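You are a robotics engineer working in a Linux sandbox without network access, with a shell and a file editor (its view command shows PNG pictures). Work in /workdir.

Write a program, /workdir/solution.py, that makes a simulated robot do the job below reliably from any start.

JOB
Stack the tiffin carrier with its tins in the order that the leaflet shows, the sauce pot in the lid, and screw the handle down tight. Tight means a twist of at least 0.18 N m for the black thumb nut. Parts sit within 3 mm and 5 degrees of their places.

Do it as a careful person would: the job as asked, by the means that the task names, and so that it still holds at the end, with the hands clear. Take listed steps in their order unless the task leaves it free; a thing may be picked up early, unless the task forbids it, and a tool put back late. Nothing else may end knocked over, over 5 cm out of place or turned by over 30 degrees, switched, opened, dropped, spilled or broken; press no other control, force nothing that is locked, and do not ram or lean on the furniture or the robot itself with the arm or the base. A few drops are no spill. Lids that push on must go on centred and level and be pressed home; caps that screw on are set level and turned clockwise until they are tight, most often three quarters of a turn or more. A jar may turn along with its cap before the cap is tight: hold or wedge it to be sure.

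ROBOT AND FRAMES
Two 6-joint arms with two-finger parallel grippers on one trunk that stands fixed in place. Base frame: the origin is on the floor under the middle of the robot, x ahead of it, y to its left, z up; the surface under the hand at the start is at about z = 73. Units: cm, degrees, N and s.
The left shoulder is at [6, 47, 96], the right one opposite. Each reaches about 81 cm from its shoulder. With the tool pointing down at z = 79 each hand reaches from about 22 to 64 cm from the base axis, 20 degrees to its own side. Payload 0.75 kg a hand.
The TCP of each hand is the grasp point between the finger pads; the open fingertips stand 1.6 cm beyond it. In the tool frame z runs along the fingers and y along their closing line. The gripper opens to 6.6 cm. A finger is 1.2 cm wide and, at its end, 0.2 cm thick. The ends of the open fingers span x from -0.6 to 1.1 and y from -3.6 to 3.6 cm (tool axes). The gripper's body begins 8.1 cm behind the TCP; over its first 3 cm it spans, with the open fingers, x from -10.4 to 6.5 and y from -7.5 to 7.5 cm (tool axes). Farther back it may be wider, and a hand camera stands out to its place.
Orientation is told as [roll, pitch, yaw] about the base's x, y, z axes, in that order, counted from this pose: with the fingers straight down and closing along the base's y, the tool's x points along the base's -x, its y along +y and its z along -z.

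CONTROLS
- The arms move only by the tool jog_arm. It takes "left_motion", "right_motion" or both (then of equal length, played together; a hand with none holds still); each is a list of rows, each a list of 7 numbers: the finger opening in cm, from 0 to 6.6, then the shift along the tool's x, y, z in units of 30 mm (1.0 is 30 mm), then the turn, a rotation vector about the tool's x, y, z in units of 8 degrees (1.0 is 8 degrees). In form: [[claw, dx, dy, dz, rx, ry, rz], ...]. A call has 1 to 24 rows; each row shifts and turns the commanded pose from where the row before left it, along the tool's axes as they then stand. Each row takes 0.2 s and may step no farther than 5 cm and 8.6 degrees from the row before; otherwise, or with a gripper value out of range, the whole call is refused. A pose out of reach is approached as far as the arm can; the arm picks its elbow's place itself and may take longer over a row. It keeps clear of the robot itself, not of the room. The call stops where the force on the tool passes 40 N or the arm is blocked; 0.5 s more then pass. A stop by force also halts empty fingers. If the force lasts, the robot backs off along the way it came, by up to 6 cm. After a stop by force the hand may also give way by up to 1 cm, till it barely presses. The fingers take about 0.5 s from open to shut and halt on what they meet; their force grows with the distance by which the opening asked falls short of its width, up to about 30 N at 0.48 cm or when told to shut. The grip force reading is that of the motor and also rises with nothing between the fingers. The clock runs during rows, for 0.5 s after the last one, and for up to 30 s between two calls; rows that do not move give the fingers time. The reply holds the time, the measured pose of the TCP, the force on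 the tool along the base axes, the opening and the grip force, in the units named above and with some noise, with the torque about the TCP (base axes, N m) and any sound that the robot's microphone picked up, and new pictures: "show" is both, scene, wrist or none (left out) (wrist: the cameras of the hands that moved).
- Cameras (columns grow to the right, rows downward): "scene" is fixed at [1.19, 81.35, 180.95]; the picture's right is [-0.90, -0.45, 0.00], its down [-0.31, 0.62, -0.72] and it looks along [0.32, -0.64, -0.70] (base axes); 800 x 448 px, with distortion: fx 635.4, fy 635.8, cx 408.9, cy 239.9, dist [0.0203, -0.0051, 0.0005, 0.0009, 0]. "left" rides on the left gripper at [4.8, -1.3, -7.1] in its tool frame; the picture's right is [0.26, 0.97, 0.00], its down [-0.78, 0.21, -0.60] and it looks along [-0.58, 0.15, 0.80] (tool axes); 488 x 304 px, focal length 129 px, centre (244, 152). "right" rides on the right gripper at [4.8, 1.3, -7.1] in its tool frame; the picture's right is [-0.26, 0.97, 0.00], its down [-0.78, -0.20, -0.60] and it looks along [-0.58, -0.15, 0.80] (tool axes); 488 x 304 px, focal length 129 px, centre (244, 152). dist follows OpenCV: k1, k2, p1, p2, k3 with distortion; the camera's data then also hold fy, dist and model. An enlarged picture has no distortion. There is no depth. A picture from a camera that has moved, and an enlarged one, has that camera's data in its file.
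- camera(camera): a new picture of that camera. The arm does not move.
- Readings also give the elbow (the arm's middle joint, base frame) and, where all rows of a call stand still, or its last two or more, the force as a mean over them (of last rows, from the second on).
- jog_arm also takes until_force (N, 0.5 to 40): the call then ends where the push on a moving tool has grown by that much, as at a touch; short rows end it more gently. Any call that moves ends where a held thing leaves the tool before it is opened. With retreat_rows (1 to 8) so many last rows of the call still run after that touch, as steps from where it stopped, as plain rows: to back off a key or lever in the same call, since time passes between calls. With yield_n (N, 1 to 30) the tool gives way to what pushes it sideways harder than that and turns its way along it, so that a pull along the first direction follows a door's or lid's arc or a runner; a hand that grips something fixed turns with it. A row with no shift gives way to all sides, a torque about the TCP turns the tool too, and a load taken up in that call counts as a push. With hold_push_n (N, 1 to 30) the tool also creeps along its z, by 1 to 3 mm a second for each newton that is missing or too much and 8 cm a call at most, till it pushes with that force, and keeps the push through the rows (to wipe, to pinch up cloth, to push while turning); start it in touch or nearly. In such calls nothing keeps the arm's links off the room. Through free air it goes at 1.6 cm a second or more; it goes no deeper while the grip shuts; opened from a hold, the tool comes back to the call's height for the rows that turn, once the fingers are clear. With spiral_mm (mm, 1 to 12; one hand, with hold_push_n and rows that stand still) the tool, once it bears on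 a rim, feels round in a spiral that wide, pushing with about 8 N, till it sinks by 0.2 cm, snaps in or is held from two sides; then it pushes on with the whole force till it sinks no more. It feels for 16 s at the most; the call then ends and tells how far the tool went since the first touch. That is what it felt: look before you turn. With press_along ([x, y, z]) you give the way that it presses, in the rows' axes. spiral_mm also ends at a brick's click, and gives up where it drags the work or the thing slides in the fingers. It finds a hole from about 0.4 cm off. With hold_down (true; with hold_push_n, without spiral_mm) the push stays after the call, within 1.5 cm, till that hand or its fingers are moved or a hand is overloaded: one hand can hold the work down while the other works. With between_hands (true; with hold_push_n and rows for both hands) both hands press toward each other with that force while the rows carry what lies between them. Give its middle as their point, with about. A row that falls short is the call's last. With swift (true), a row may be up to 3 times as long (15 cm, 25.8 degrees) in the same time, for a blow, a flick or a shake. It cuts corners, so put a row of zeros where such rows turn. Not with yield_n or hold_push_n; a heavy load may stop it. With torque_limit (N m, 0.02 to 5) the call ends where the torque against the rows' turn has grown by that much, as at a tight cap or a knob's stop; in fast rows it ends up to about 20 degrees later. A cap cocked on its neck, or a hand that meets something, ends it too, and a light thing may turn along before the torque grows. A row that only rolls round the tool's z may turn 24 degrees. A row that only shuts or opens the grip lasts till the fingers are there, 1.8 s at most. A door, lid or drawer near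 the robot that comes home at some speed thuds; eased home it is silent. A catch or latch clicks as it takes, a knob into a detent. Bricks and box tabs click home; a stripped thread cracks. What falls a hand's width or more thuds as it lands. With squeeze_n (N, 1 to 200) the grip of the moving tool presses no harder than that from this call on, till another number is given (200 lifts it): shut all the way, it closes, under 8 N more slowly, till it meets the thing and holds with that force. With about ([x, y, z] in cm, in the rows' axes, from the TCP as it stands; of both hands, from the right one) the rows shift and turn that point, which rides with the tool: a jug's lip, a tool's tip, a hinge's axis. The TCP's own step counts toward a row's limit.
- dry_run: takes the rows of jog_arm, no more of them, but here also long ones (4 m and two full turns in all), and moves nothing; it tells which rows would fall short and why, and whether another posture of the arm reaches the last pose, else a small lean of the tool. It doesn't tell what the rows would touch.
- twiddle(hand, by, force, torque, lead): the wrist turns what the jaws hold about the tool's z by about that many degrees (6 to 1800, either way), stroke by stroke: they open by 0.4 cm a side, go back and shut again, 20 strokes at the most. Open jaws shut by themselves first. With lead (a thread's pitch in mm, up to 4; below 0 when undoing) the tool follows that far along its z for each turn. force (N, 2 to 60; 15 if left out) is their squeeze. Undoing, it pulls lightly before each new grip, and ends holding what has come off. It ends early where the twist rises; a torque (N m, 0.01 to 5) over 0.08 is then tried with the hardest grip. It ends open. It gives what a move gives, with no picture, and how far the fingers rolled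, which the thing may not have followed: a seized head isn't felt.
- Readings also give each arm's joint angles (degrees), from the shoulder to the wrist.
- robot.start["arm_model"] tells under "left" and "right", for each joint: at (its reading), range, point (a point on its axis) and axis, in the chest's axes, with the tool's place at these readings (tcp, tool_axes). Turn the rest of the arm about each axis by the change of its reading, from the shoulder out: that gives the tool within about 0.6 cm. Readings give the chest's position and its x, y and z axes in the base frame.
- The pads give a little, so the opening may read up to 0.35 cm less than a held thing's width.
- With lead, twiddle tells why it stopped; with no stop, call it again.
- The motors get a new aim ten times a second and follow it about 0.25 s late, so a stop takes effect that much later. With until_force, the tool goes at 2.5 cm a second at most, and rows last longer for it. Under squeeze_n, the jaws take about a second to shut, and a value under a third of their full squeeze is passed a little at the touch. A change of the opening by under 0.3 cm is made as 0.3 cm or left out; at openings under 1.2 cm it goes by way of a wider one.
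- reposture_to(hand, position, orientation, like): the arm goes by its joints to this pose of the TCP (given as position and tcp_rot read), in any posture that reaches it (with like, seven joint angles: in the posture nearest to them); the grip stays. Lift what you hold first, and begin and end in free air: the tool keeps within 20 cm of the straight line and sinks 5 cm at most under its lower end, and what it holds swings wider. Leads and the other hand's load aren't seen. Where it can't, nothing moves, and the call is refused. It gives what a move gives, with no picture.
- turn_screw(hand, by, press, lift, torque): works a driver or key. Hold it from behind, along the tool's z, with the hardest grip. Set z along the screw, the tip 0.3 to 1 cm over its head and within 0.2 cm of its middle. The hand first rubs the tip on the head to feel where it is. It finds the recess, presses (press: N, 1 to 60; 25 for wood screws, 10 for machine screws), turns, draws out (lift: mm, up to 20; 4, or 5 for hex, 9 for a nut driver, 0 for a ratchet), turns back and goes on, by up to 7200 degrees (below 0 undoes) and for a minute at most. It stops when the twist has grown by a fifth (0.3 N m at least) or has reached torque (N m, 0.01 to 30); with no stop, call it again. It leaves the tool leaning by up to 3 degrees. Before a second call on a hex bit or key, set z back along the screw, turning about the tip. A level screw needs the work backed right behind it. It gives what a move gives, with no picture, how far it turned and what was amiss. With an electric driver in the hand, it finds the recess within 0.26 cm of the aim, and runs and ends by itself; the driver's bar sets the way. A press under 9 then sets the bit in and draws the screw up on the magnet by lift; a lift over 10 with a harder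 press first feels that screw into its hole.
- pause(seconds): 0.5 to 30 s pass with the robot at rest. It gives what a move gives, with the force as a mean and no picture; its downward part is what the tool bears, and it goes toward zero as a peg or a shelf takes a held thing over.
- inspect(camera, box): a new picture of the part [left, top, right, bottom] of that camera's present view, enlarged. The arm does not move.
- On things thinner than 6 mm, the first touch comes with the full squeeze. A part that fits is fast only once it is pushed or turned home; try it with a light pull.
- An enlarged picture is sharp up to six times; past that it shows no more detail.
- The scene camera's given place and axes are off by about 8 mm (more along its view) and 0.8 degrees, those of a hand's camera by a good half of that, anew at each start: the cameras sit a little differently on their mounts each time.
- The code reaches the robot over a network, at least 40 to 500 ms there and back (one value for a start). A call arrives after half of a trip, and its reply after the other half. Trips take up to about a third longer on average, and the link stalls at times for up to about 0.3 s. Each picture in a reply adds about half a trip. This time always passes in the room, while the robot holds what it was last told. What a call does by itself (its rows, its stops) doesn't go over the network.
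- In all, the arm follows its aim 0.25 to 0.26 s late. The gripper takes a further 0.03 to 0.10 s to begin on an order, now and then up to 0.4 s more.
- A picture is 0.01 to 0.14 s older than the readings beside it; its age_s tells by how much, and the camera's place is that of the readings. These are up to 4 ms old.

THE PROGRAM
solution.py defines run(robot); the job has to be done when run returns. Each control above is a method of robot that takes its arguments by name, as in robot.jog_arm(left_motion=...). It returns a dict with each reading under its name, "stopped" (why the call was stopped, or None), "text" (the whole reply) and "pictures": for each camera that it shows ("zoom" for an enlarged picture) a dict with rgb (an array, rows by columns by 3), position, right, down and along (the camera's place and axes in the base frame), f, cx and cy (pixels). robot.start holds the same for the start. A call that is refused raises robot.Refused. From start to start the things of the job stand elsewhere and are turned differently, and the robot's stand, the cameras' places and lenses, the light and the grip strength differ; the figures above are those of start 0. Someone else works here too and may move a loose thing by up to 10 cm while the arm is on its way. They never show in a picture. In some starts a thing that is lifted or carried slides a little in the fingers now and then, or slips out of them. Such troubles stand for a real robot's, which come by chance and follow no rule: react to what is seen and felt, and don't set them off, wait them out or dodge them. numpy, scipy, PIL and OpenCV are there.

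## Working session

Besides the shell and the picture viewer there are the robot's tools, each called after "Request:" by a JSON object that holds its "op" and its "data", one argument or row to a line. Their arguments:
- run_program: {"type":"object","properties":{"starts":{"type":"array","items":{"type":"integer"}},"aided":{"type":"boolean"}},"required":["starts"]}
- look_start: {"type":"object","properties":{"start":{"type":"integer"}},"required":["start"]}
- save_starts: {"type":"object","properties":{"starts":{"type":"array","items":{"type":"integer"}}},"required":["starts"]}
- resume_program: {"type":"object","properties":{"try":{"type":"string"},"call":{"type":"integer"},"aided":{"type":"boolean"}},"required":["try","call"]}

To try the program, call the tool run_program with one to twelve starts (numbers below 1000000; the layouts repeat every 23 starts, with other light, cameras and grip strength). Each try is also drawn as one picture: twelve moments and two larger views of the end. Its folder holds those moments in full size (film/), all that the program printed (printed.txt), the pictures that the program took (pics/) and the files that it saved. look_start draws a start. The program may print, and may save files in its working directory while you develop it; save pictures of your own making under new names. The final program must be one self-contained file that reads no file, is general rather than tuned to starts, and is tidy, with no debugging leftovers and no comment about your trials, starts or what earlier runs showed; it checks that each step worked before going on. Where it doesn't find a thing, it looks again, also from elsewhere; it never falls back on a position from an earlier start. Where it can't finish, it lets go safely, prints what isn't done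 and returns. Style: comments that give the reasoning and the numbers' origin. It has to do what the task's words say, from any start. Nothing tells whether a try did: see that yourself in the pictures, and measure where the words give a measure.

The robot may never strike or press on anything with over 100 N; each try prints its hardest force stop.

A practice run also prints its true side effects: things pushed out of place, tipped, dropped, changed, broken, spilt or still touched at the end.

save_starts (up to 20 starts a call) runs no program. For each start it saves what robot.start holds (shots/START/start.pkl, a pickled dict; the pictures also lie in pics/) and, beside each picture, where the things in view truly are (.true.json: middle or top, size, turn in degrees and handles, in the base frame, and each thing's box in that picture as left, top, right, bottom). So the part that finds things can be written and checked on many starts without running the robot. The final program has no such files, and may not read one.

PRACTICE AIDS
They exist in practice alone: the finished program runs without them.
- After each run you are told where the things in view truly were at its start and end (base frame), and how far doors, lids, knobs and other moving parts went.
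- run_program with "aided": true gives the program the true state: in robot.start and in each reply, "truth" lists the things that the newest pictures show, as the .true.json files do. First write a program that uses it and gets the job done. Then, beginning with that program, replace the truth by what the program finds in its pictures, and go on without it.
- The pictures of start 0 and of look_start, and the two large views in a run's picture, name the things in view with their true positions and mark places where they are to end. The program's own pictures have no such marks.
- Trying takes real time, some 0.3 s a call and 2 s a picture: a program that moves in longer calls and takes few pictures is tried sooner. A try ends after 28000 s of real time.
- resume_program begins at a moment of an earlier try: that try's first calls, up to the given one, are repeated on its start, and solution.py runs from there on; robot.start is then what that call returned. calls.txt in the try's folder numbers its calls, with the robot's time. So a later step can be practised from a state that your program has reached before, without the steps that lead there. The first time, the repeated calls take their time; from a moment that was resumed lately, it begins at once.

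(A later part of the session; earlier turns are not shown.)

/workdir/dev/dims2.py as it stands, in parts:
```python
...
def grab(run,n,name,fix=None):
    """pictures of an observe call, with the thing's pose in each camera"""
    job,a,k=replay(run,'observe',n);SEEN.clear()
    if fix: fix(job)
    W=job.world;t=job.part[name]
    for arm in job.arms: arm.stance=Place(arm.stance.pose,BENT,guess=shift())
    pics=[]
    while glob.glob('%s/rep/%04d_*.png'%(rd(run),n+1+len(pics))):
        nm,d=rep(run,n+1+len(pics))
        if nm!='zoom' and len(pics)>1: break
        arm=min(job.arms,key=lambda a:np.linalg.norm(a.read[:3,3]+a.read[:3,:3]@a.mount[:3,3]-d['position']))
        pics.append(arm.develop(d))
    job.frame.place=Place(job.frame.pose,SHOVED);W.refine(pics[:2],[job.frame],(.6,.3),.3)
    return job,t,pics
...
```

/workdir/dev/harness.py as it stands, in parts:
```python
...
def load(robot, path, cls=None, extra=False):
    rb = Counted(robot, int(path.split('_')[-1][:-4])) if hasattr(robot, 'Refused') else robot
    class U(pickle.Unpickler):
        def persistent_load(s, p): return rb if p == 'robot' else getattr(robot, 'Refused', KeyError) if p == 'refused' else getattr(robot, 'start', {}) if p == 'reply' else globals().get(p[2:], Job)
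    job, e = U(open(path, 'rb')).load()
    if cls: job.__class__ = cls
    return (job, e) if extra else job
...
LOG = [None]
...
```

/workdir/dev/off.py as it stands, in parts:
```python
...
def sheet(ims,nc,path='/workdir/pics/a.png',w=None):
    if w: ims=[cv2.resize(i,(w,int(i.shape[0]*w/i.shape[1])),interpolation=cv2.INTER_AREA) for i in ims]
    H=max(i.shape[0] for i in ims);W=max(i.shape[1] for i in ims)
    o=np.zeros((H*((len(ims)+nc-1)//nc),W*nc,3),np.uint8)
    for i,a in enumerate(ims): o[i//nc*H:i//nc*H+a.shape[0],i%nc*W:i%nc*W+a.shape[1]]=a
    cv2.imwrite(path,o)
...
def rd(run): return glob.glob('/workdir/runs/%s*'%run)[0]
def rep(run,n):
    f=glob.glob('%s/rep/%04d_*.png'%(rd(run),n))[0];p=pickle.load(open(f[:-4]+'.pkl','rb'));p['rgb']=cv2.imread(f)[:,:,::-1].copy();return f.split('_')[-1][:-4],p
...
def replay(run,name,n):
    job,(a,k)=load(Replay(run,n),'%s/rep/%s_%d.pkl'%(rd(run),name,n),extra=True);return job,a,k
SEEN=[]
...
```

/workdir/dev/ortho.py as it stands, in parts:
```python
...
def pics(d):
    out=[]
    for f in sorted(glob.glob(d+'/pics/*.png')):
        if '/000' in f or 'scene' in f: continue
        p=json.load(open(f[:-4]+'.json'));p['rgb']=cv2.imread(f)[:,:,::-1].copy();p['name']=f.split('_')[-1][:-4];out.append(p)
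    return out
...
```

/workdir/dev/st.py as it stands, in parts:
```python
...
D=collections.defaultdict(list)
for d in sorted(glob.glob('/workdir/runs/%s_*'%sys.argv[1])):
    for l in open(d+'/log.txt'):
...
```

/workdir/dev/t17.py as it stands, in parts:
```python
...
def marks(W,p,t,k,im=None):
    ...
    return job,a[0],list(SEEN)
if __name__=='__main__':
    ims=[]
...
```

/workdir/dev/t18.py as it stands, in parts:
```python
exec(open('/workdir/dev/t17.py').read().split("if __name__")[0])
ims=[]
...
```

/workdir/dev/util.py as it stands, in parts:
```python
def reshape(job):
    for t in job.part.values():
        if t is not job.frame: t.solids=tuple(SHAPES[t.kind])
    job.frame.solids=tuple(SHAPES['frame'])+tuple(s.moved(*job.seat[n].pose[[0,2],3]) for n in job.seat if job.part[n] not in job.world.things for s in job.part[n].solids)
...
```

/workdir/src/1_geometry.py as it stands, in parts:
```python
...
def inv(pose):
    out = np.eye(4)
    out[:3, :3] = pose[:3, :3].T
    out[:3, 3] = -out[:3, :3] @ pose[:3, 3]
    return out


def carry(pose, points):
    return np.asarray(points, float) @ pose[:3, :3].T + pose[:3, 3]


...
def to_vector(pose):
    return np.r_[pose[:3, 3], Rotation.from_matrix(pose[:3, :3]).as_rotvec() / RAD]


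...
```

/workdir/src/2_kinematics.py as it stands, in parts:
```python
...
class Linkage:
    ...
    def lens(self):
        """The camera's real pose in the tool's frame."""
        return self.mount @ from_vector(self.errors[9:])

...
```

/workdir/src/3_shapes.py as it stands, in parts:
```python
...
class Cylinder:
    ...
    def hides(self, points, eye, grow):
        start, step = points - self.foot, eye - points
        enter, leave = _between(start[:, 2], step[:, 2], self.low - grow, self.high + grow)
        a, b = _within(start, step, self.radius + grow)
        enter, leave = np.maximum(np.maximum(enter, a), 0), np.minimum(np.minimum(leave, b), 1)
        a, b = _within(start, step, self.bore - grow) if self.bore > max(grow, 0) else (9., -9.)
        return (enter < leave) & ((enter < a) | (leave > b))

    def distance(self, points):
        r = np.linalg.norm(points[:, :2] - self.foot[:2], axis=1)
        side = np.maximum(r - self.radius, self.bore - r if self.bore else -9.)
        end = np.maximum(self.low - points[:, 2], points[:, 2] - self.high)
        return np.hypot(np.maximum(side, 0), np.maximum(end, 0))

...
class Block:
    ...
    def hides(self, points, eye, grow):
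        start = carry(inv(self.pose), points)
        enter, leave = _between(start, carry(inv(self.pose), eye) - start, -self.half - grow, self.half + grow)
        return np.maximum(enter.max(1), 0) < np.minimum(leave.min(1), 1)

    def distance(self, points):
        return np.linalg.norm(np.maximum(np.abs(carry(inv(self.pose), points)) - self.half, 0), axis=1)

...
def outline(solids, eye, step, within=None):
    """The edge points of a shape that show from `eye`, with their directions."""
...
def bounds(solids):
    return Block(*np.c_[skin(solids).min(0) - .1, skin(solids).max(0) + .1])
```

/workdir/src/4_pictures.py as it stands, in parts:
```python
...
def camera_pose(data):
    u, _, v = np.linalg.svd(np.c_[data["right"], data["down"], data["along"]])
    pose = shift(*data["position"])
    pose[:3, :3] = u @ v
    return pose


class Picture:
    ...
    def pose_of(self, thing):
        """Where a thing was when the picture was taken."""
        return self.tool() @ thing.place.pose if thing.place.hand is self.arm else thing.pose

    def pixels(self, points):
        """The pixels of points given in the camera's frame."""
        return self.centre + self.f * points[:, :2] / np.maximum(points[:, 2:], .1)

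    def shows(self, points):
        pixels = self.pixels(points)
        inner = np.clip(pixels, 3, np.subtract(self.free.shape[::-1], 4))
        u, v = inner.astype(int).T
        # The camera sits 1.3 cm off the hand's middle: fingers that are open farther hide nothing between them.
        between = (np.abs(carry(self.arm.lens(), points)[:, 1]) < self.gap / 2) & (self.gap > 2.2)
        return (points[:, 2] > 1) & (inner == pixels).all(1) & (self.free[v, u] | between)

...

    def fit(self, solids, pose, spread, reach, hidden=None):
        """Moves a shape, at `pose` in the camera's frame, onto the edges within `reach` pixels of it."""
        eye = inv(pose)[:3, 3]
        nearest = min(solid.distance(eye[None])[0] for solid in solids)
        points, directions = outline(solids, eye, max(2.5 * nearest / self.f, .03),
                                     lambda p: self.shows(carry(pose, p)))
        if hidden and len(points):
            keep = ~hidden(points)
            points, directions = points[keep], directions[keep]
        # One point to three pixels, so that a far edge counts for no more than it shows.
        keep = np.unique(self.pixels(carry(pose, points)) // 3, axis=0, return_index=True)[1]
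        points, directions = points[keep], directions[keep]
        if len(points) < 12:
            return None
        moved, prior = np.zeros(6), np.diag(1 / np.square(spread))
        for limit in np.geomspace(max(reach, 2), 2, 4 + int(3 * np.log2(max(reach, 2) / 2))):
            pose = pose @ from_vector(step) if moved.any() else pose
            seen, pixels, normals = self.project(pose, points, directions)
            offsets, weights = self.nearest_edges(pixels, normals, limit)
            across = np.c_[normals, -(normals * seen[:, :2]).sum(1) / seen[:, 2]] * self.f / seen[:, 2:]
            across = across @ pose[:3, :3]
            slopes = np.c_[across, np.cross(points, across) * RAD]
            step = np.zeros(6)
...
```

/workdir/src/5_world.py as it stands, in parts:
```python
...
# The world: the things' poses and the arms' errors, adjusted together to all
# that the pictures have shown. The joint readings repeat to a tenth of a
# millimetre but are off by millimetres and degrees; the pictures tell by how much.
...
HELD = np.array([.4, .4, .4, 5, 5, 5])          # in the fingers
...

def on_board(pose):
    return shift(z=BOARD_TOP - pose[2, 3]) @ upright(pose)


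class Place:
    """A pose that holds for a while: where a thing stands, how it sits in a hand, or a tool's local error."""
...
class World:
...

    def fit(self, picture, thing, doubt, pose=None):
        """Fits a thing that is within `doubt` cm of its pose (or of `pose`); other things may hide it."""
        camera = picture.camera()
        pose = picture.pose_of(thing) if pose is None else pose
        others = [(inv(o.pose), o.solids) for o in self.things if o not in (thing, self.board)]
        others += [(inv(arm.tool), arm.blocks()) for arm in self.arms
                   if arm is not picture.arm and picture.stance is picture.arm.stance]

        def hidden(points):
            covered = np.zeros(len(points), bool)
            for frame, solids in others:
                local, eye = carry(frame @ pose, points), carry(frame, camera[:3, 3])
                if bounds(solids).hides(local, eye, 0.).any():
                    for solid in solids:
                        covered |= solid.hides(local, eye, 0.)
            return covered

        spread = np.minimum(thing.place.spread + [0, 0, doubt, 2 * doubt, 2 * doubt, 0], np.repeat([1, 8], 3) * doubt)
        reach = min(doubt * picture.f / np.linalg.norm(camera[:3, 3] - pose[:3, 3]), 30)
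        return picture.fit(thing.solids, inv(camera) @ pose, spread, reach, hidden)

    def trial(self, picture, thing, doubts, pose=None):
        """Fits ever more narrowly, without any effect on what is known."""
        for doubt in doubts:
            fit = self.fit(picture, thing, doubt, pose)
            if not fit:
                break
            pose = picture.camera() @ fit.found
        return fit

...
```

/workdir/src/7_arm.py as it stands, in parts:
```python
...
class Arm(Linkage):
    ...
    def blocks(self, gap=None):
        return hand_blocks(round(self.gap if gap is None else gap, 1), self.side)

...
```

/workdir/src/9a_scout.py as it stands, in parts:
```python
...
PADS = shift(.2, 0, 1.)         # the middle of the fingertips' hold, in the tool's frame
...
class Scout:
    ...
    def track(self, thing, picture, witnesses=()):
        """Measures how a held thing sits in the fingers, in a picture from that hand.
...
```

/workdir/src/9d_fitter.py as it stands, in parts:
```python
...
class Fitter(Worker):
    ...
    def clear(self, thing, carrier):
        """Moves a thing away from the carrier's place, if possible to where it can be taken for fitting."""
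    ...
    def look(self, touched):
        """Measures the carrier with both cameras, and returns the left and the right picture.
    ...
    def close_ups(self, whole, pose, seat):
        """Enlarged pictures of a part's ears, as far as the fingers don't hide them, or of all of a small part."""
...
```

View /workdir/pics/a.png

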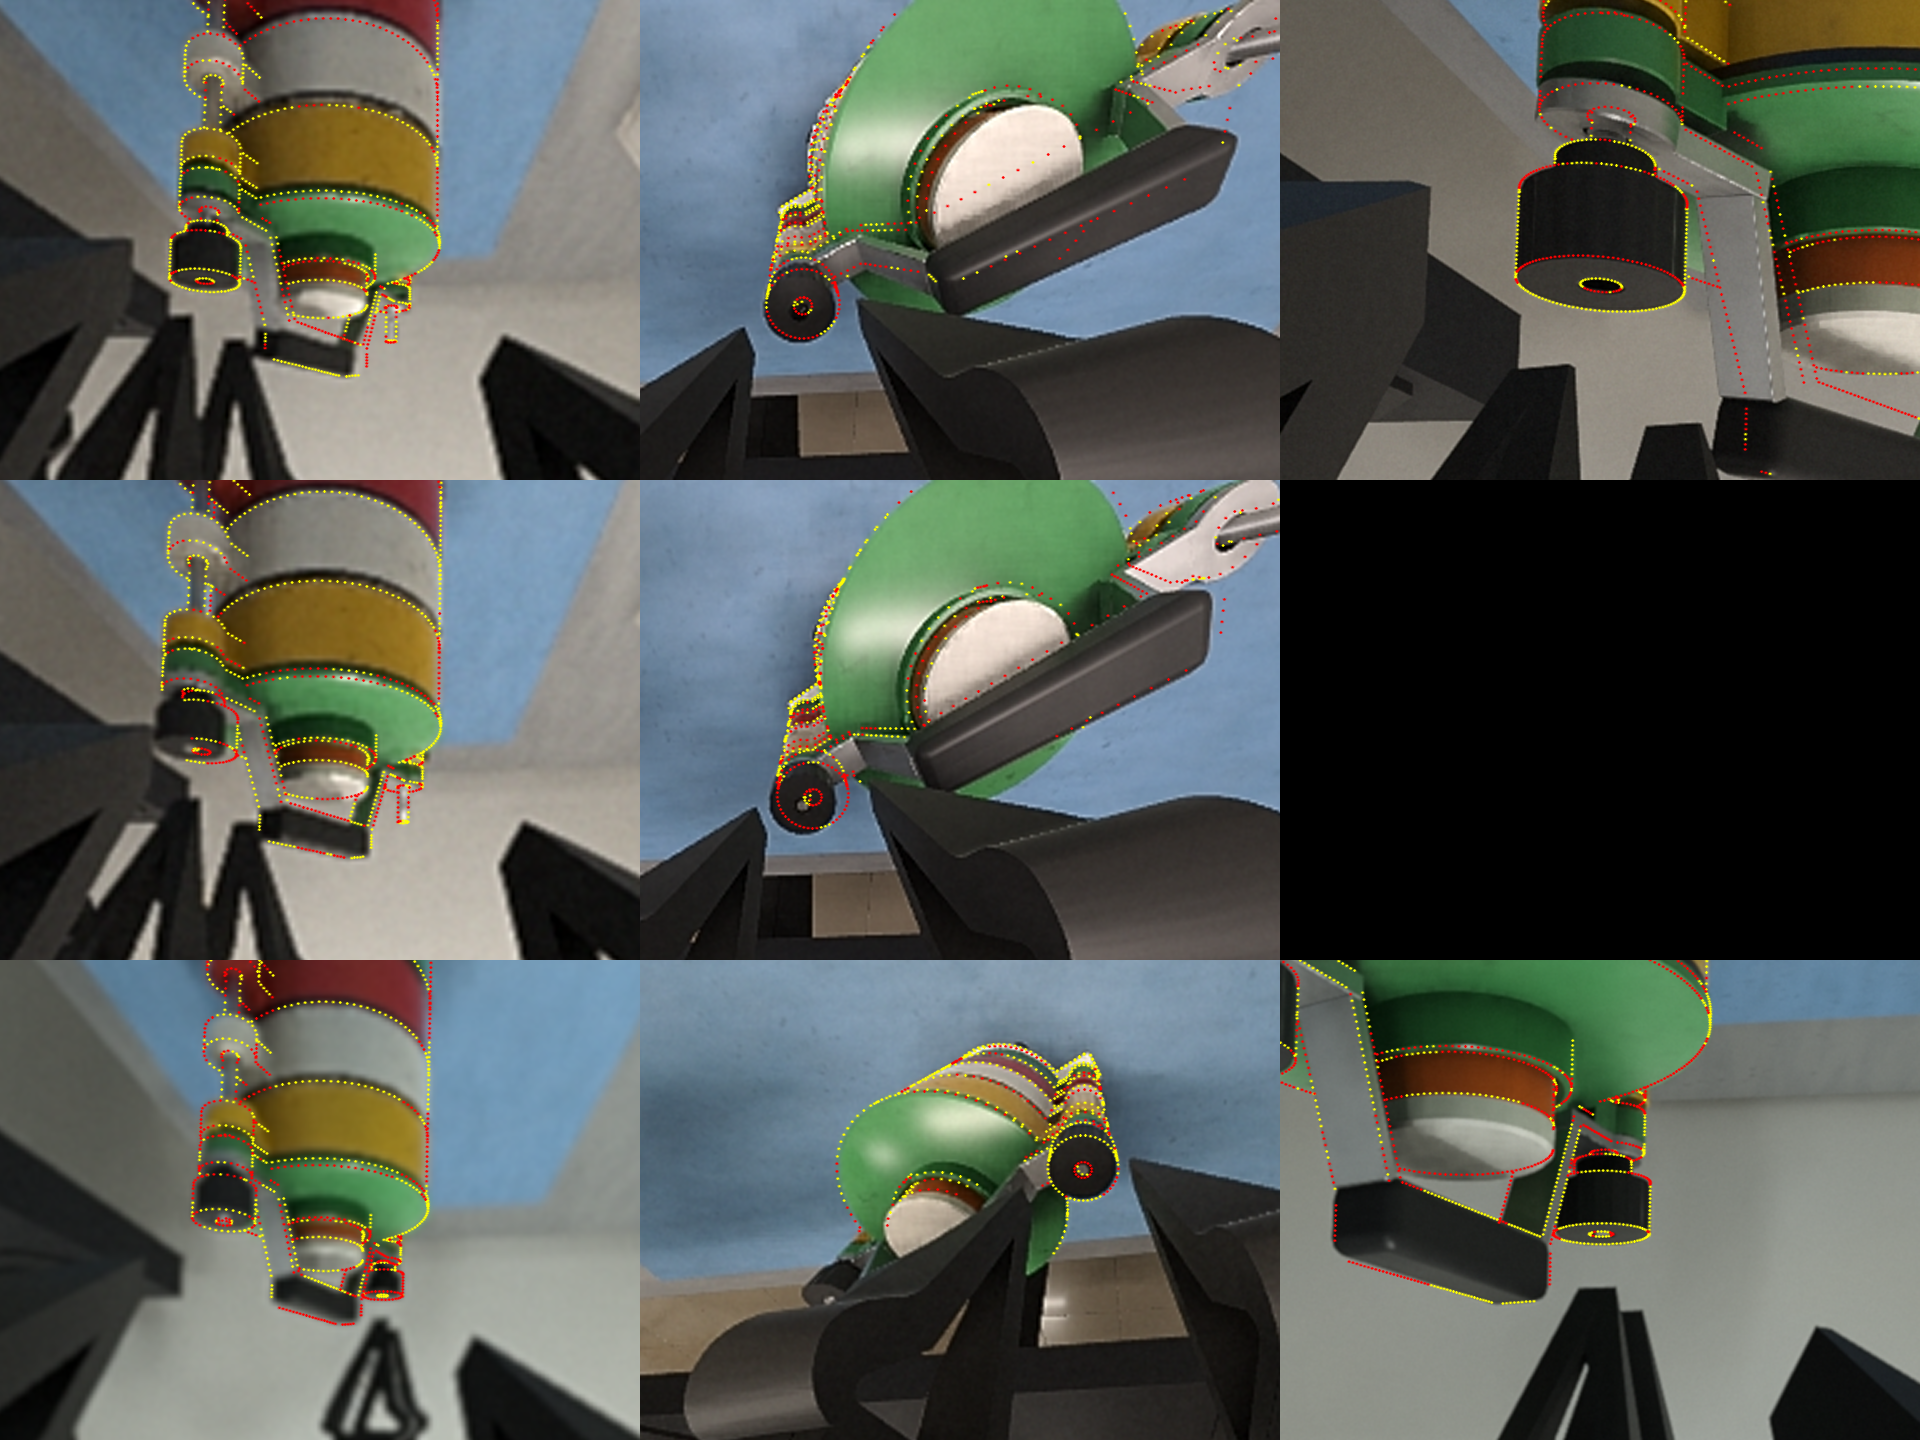

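```bash
cd /workdir && cp -r src /tmp/src_036 && python - <<'EOF'
def sub(path, old, new, count=1):
    s=open(path).read()
    assert old in s, (path, old)
    open(path,'w').write(s.replace(old,new,count))

sub('src/4_pictures.py','''        return self.centre + self.f * points[:, :2] / np.maximum(points[:, 2:], .1)''','''        return self.centre + self.f * points[..., :2] / np.maximum(points[..., 2:], .1)''')
s=open('src/4_pictures.py').read()
a=s.index('    def fit(self, solids, pose, spread, reach, hidden=None):'); b=s.index('        moved, prior = np.zeros(6)')
s=s[:a]+'''    def outline(self, solids, pose, hidden):
        """The edge points, and their directions, that show of a shape at `pose` in the camera's frame."""
        eye = inv(pose)[:3, 3]
        nearest = min(solid.distance(eye[None])[0] for solid in solids)
        points, directions = outline(solids, eye, max(2.5 * nearest / self.f, .03),
                                     lambda p: self.shows(carry(pose, p)))
        if len(points):
            keep = ~hidden(points)
            points, directions = points[keep], directions[keep]
        # One point to three pixels, so that a far edge counts for no more than it shows.
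        keep = np.unique(self.pixels(carry(pose, points)) // 3, axis=0, return_index=True)[1]
        return points[keep], directions[keep]

    @functools.cached_property
    def edge_distances(self):
        """For each of eight directions, how many pixels it is to the nearest edge that faces so."""
        slopes = cv2.Sobel(self.smooth, -1, 1, 0) + 1j * cv2.Sobel(self.smooth, -1, 0, 1)
        slope = np.sqrt((slopes ** 2).sum(2))       # over the three colours; Sobel gives eight times the slope
        edges = cv2.Canny(slope.real.astype(np.int16), slope.imag.astype(np.int16), 16, 24, L2gradient=True) > 0
        facing = [np.abs(np.sin(np.angle(slope) - a)) < .3 for a in np.arange(8) * np.pi / 8]
        return np.array([cv2.distanceTransform(np.uint8(~(edges & ok)), cv2.DIST_L2, 3) for ok in facing])

    def scores(self, poses, points, directions, blur):
        """For many poses at once, the share of an outline that has a fitting edge within about `blur` pixels."""
        turns = poses[:, :3, :3].transpose(0, 2, 1).astype(np.float32)
        seen = np.float32(points) @ turns + np.float32(poses[:, None, :3, 3])
        along = np.float32(directions) @ turns
        along = along[..., :2] * seen[..., 2:] - seen[..., :2] * along[..., 2:]
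        facing = np.rint(np.arctan2(along[..., 0], -along[..., 1]) * 8 / np.pi).astype(int) % 8
        pixels = np.clip(np.rint(self.pixels(seen)), 0, np.subtract(self.free.shape[::-1], 1)).astype(int)
        return (1 / (1 + (self.edge_distances[facing, pixels[..., 1], pixels[..., 0]] / blur) ** 2)).mean(1)

    def fit(self, points, directions, pose, spread, reach):
        """Moves an outline, at `pose` in the camera's frame, onto the edges within `reach` pixels of it."""
'''+s[b:]
open('src/4_pictures.py','w').write(s)

s=open('src/5_world.py').read()
a=s.index('    def fit(self, picture, thing, doubt, pose=None):'); b=s.index('    def trial(')
s=s[:a]+'''    def outline(self, picture, thing, pose):
        """What a picture shows of a thing at `pose`; other things, and the other hand, may hide it."""
        camera = picture.camera()
        others = [(inv(o.pose), o.solids) for o in self.things if o not in (thing, self.board)]
        others += [(inv(arm.tool), arm.blocks()) for arm in self.arms
                   if arm is not picture.arm and picture.stance is picture.arm.stance]

        def hidden(points):
            covered = np.zeros(len(points), bool)
            for frame, solids in others:
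                local, eye = carry(frame @ pose, points), carry(frame, camera[:3, 3])
                if bounds(solids).hides(local, eye, 0.).any():
                    for solid in solids:
                        covered |= solid.hides(local, eye, 0.)
            return covered

        return picture.outline(thing.solids, inv(camera) @ pose, hidden)

    def explore(self, pictures, thing, pose, spread, pivot=np.eye(4), slack=0., count=3000):
        """The pose, within a few times `spread` about `pivot`, whose outline lies best on the pictures' edges.

        Rims, food and neighbouring parts give many parallel edges, on which a fit that only goes
        downhill would come to rest. So poses are drawn at random, and the best are bred ever more
        narrowly. `slack` is how far (cm) the cameras may disagree.
        """
        views, chance = [], np.random.default_rng(0)
        for picture in pictures:
            points, directions = self.outline(picture, thing, pose)
            if len(points) >= 12:
                order = chance.permutation(len(points))
                seen = inv(picture.camera()) @ pose
                scale = picture.f / np.linalg.norm(carry(seen, points), axis=1).mean()      # pixels to a cm
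                views.append((picture, seen, points[order], directions[order], scale))

        def moves(draws):
            poses = np.tile(np.eye(4), (len(draws), 1, 1))
            poses[:, :3, 3] = draws[:, :3] * spread[:3]
            poses[:, :3, :3] = Rotation.from_rotvec(draws[:, 3:] * spread[3:], degrees=True).as_matrix()
            return pivot @ poses @ inv(pivot)

        draws = chance.standard_normal((count, 6)) * chance.uniform(0, 1.6, (count, 1))
        for coarse, kept, size in ROUNDS:
            poses = moves(draws)
            merit = -PENALTY * np.abs(draws).sum(1)
            for picture, seen, points, directions, scale in views:
                blur = max(1., scale * slack, scale * coarse * max(spread[:3]))
                merit += picture.scores(seen @ poses, points[:size], directions[:size], blur) / len(views)
            best = draws[np.argsort(-merit)[:kept]]
            a, b, c = best[chance.integers(kept, size=(3, count // 5))]
            draws = np.r_[best, a + (b - c) * chance.uniform(0, .7, (len(a), 1))]
        return pose @ moves(best[:1])[0]

    def fit(self, picture, thing, doubt, pose=None):
        """Fits a thing that is within `doubt` cm of its pose (or of `pose`)."""
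        camera = picture.camera()
        pose = picture.pose_of(thing) if pose is None else pose
        points, directions = self.outline(picture, thing, pose)
        if len(points) < 12:
            return None
        spread = np.minimum(thing.place.spread + [0, 0, doubt, 2 * doubt, 2 * doubt, 0], np.repeat([1, 8], 3) * doubt)
        reach = min(doubt * picture.f / np.linalg.norm(camera[:3, 3] - pose[:3, 3]), 30)
        return picture.fit(points, directions, inv(camera) @ pose, spread, reach)

'''+s[b:]
s=s.replace('''def on_board(pose):''','''ROUNDS = [(.4, 150, 60), (.3, 100, 100), (.2, 70, 100), (.15, 50, 150), (.1, 40, 150), (.05, 30, 200), (0, 20, 200), (0, 1, 250)]
PENALTY = .008


def on_board(pose):''')
open('src/5_world.py','w').write(s)
EOF
cat > dev/bench.py <<'EOF'
exec(open('/workdir/dev/t17.py').read().split("if __name__")[0])
class Replay:
    """Serves the pictures logged right after call n."""
    def __init__(s,run,n,skip=False):
        s.pics=[];s.n=n;s.run=run
        have=lambda k: glob.glob('%s/rep/%04d_*.png'%(rd(run),k))
        while skip and not have(n+1): n+=1
        while have(n+1): n+=1;s.pics.append(rep(run,n))
    def camera(s,camera):
        s.n+=1;return {'pictures':{camera:next(p for k,p in s.pics if k==camera)}}
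    def inspect(s,camera,box):
        w=s.camera(camera)['pictures'][camera];c=np.reshape(box,(2,2)).mean(0)
        zs=[p for k,p in s.pics if k=='zoom' and np.linalg.norm(np.subtract(p['position'],w['position']))<2]
        if not zs: return {'pictures':{'zoom':w}}
        mid=lambda p: np.array([w['cx'],w['cy']])+(np.array([244,152])-[p['cx'],p['cy']])*w['f']/p['f']
        return {'pictures':{'zoom':min(zs,key=lambda p:np.linalg.norm(mid(p)-c))}}
def states(pattern,name,top=1400):
    out=[]
    for d in sorted(glob.glob('/workdir/runs/'+pattern)):
        out+=[(d.split('/')[-1],n) for n in sorted(int(f.split('_')[-1][:-4]) for f in glob.glob(d+'/rep/%s_*'%name)) if n<top]
    return out
def state(run,name,n,skip=False):
    SEEN.clear();job,(a,k)=load(Replay(run,n,skip),'%s/rep/%s_%d.pkl'%(rd(run),name,n),extra=True);return job,a,k
import os
QUIET=open(os.devnull,'w')
EOF
cat > dev/t19.py <<'EOF'
exec(open('/workdir/dev/bench.py').read())
LOG[0]=QUIET
SLIDE=np.array([.35,.08,.45,3,7,7])
def new(job,t,own,wit):
    W=job.world;hand=t.place.hand
    pivot=inv(t.place.pose)@PADS;pivot[:2,3]=0
    p=W.explore([own]+wit,t,t.pose,SLIDE,pivot,.1 if wit else 0)
    if wit: p=W.explore([own],t,p,SLIDE/4,pivot,count=1000)
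    return W.trial(own,t,(.15,),p)
def wm(job,t,pose,wit): return np.mean([f.match for w in wit if (f:=job.world.trial(w,t,(.25,.1),pose))] or [0])
res=[]
S=states('036_*','observe')
for run,n in S[int(sys.argv[1])::int(sys.argv[2])]:
    job,a,k=state(run,'observe',n);t,seat=a[:2]
    if not t.place.hand: continue
    try: side,own=job.look(k['touched'])
    except Lost: continue
    zs=job.close_ups(side,t.pose,seat);before=t.place
    r=[]
    for wit in ([],zs):
        t0=time.time();f=new(job,t,own,wit);dt=time.time()-t0;r+=[f.match,wm(job,t,own.camera()@f.found,zs)]
    d=to_vector(inv(PADS)@own.arm.lens()@f.found@inv(before.pose)@PADS)
    t0=time.time()
    try: job.track(t,own,zs);f0=job.world.trial(own,t,(.05,));old=[f0.match,wm(job,t,t.pose,zs)]
    except Lost: old=[0,0]
    res.append(old+r+[dt,time.time()-t0])
    if min(old[0],r[0],r[2])<.72 or np.ptp([sum(old),sum(r[:2]),sum(r[2:])])>.15: print(run[-2:],n,t.name,np.array(old),np.array(r),d,flush=True)
print(len(res),np.mean(res,0))
EOF
export OMP_NUM_THREADS=1 OPENBLAS_NUM_THREADS=1; (python dev/t19.py 0 2 > /tmp/o0 2>&1 & python dev/t19.py 1 2 > /tmp/o1 2>&1; wait); cat /tmp/o0 /tmp/o1
```

```text
47 97 green tin [0.85 0.84] [0.86 0.78 0.85 0.62] [ 0.06  0.13 -0.21  0.08 -1.53 -0.85]
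47 197 red tin [0.72 0.8 ] [0.83 0.58 0.85 0.58] [ 0.02  0.04 -0.01  0.24 -0.22 -0.19]
47 224 red tin [0.66 0.71] [0.86 0.37 0.85 0.39] [-0.12  0.01  0.08  0.37 -3.52  0.44]
47 273 white tin [0.7  0.68] [0.88 0.77 0.93 0.68] [ 0.03  0.02  0.01  6.94  0.33 -0.07]
47 432 yellow tin [0.87 0.74] [0.79 0.52 0.84 0.55] [ 0.12  0.16 -0.34 -0.56 -1.71 -0.4 ]
47 486 lid [0.71 0.72] [0.7  0.72 0.7  0.72] [-0.01  0.    0.01 -0.07 -0.15 -0.18]
47 520 lid [0.52 0.43] [0.66 0.57 0.67 0.54] [-0.01  0.01  0.04 -0.21 -0.34 -0.05]
48 176 red tin [0.77 0.72] [0.78 0.61 0.69 0.78] [-0.03 -0.   -0.1  -1.97  0.45  0.17]
48 195 red tin [0 0] [0.62 0.31 0.89 0.76] [ 0.01 -0.03 -0.02 12.55  0.16  0.32]
48 241 red tin [0.67 0.77] [0.77 0.69 0.75 0.7 ] [ 0.    0.    0.09  1.12 -0.14 -0.03]
48 402 yellow tin [0.76 0.66] [0.83 0.8  0.88 0.77] [ 0.04  0.01 -0.11  7.31  0.55 -0.27]
48 500 lid [0.81 0.57] [0.81 0.41 0.81 0.73] [ 0.    0.01  0.01  0.14  0.09 -0.01]
48 586 pot [0.82 0.58] [0.79 0.53 0.79 0.79] [-0.04 -0.    0.04 -0.87 -1.35  0.01]
49 927 nut 2 [0.86 0.59] [0.87 0.33 0.85 0.52] [-0.03  0.01  0.03  0.38 -0.51  5.5 ]
52 443 white tin [0.58 0.65] [0.84 0.64 0.77 0.63] [-0.84 -0.14 -0.13 -0.68 -0.58 10.  ]
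52 465 white tin [0.58 0.47] [0.64 0.32 0.74 0.92] [-1.38 -0.46 -0.11 -3.29 -0.31 16.06]
52 482 white tin [0.52 0.52] [0.56 0.41 0.69 0.88] [-1.49 -0.19  0.19  0.2   1.56 15.86]
53 132 green tin [0.69 0.8 ] [0.9  0.72 0.87 0.78] [-0.05 -0.04  0.14 -1.6   0.23  0.28]
53 147 green tin [0.79 0.75] [0.89 0.64 0.91 0.79] [-0.   -0.02  0.12  1.82 -0.19  0.4 ]
53 548 pot [0.98 0.76] [0.87 0.61 0.89 0.73] [-0.07 -0.01  0.1   0.25 -1.78  1.45]
53 830 nut 2 [0.94 0.69] [0.88 0.6  0.96 0.65] [ 0.02  0.03 -0.03 -0.87  0.21  2.06]
57 653 handle [0.95 0.8 ] [0.94 0.42 0.95 0.81] [-0.04 -0.04  0.06  1.13  1.53  0.82]
59 73 green tin [0.61 0.58] [0.93 0.58 0.82 0.53] [-0.39 -0.09  0.36 -2.07 -1.31  7.02]
59 97 green tin [0.71 0.31] [0.77 0.75 0.66 0.74] [-0.32  0.01 -0.16  7.62 -0.74  3.6 ]
59 111 green tin [0.91 0.81] [0.94 0.59 0.93 0.81] [-0.01 -0.04  0.09 -1.09  0.48 -0.22]
150 [0.86 0.71 0.89 0.68 0.88 0.71 0.29 0.74]
46 111 green tin [0.82 0.54] [0.91 0.22 0.67 0.79] [ 0.11 -0.03  0.03 -0.26 -0.31 -0.03]
46 753 nut 2 [0.91 0.89] [0.9  0.72 0.93 0.9 ] [-0.05 -0.    0.07 -0.53 -0.59  2.7 ]
47 138 green tin [0.84 0.82] [0.75 0.53 0.72 0.57] [ 0.19  0.16 -0.04  1.03 -1.42 -1.89]
47 214 red tin [0.7  0.76] [0.8  0.62 0.83 0.64] [ 0.05  0.06  0.06  1.08 -0.67 -0.33]
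47 491 lid [0.7  0.51] [0.71 0.51 0.7  0.5 ] [ 0.    0.02 -0.01  0.1   0.24  0.09]
47 515 lid [0.66 0.79] [0.67 0.81 0.62 0.83] [  0.05  -0.01  -0.03   0.22 -10.33   1.38]
48 236 red tin [0.7  0.81] [0.87 0.66 0.8  0.67] [-0.   -0.08  0.12  0.06  0.19  0.27]
48 374 yellow tin [0.69 0.71] [0.89 0.73 0.82 0.78] [-0.29 -0.03  0.31 -1.4   0.66  4.69]
49 141 green tin [0.94 0.76] [0.89 0.73 0.65 0.73] [-0.39 -0.08  0.23  1.32  2.5   5.02]
49 175 green tin [0.91 0.67] [0.93 0.84 0.92 0.84] [-0.16  0.03 -0.09 -0.42 -1.39  0.86]
49 746 handle [0.96 0.43] [0.97 0.42 0.97 0.59] [ 0.02 -0.02  0.04  0.45 -0.07  0.27]
49 783 nut 1 [0.9  0.39] [0.87 0.29 0.93 0.42] [-0.03  0.01  0.01 -0.2   0.06  4.95]
52 228 green tin [0.87 0.8 ] [0.77 0.8  0.75 0.58] [ 0.14 -0.03 -0.07 -0.04 -1.19 -0.47]
52 394 red tin [0.88 0.83] [0.84 0.59 0.89 0.69] [ 0.06  0.08  0.05  0.72  2.23 -0.72]
52 438 white tin [0.52 0.46] [0.8  0.56 0.93 0.75] [-0.29  0.01  0.72 -0.88 -0.93  5.35]
52 457 white tin [0.58 0.62] [0.61 0.57 0.55 0.62] [-0.    0.01 -0.01 -0.17  0.69 -0.15]
57 402 yellow tin [0.57 0.28] [0.75 0.76 0.9  0.76] [-0.01 -0.   -0.08  8.29  1.1   0.34]
57 560 pot [0.84 0.86] [1.   0.28 0.87 0.86] [ 0.04  0.05 -0.36 -1.85  9.32  4.44]
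57 581 pot [0.86 0.85] [1.   0.42 0.84 0.72] [-0.03 -0.   -0.07 -2.24  4.59  3.05]
57 691 nut 1 [0.97 0.48] [0.97 0.46 0.98 0.61] [-0.04 -0.01  0.06 -0.19  0.33 -1.99]
59 78 green tin [0.64 0.76] [0.95 0.7  0.95 0.62] [-0.29 -0.07 -0.07 -0.08 -2.49  4.57]
59 354 yellow tin [0.83 0.46] [0.81 0.77 0.92 0.81] [ 0.03 -0.01 -0.07  5.75  0.16  0.47]
59 500 pot [0.88 0.89] [0.96 0.33 0.73 0.89] [-0.    0.02 -0.05 -0.1   0.   -0.76]
59 579 nut 1 [0.95 0.91] [0.95 0.23 0.93 0.63] [ 0.03 -0.02 -0.03 -1.54 -1.01 -2.49]
152 [0.87 0.71 0.89 0.68 0.88 0.71 0.29 0.71]
```

```bash
cd /workdir && cat > dev/t20.py <<'EOF'
exec(open('/workdir/dev/t19.py').read().split('res=[]')[0])
ims=[]
for spec in sys.argv[1:]:
    s,n=spec.split(':');run='036_start'+s;n=int(n)
    job,a,k=state(run,'observe',n);t,seat=a[:2];side,own=job.look(k['touched']);zs=job.close_ups(side,t.pose,seat);b=t.place
    for wit in (None,[],zs):
        t.place=b
        if wit is None: job.track(t,own,zs)
        else: t.place=Place(own.arm.lens()@new(job,t,own,wit).found,HELD,own.arm)
        print(job.world.trial(own,t,(.05,)).match,to_vector(inv(PADS)@t.place.pose@inv(b.pose)@PADS))
        ims.append(marks(job.world,own,t,3)[:640,60:760])
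sheet(ims,3,w=660)
EOF
python dev/t20.py 46:111 47:224
```

```text
0.8152866242038217 [ 0.18 -0.01 -0.29 -0.67 -2.35  0.26]
0.925 [ 0.06  0.04 -0.24  1.05 -0.81  1.28]
0.7133333333333334 [ 0.11 -0.03  0.03 -0.26 -0.31 -0.03]
0.6609195402298851 [ 0.    0.18 -0.44 -2.65 -5.15 -0.72]
0.8713450292397661 [-0.1   0.01  0.08  0.46 -3.63  0.31]
0.8622754491017964 [-0.12  0.01  0.08  0.37 -3.52  0.44]
```

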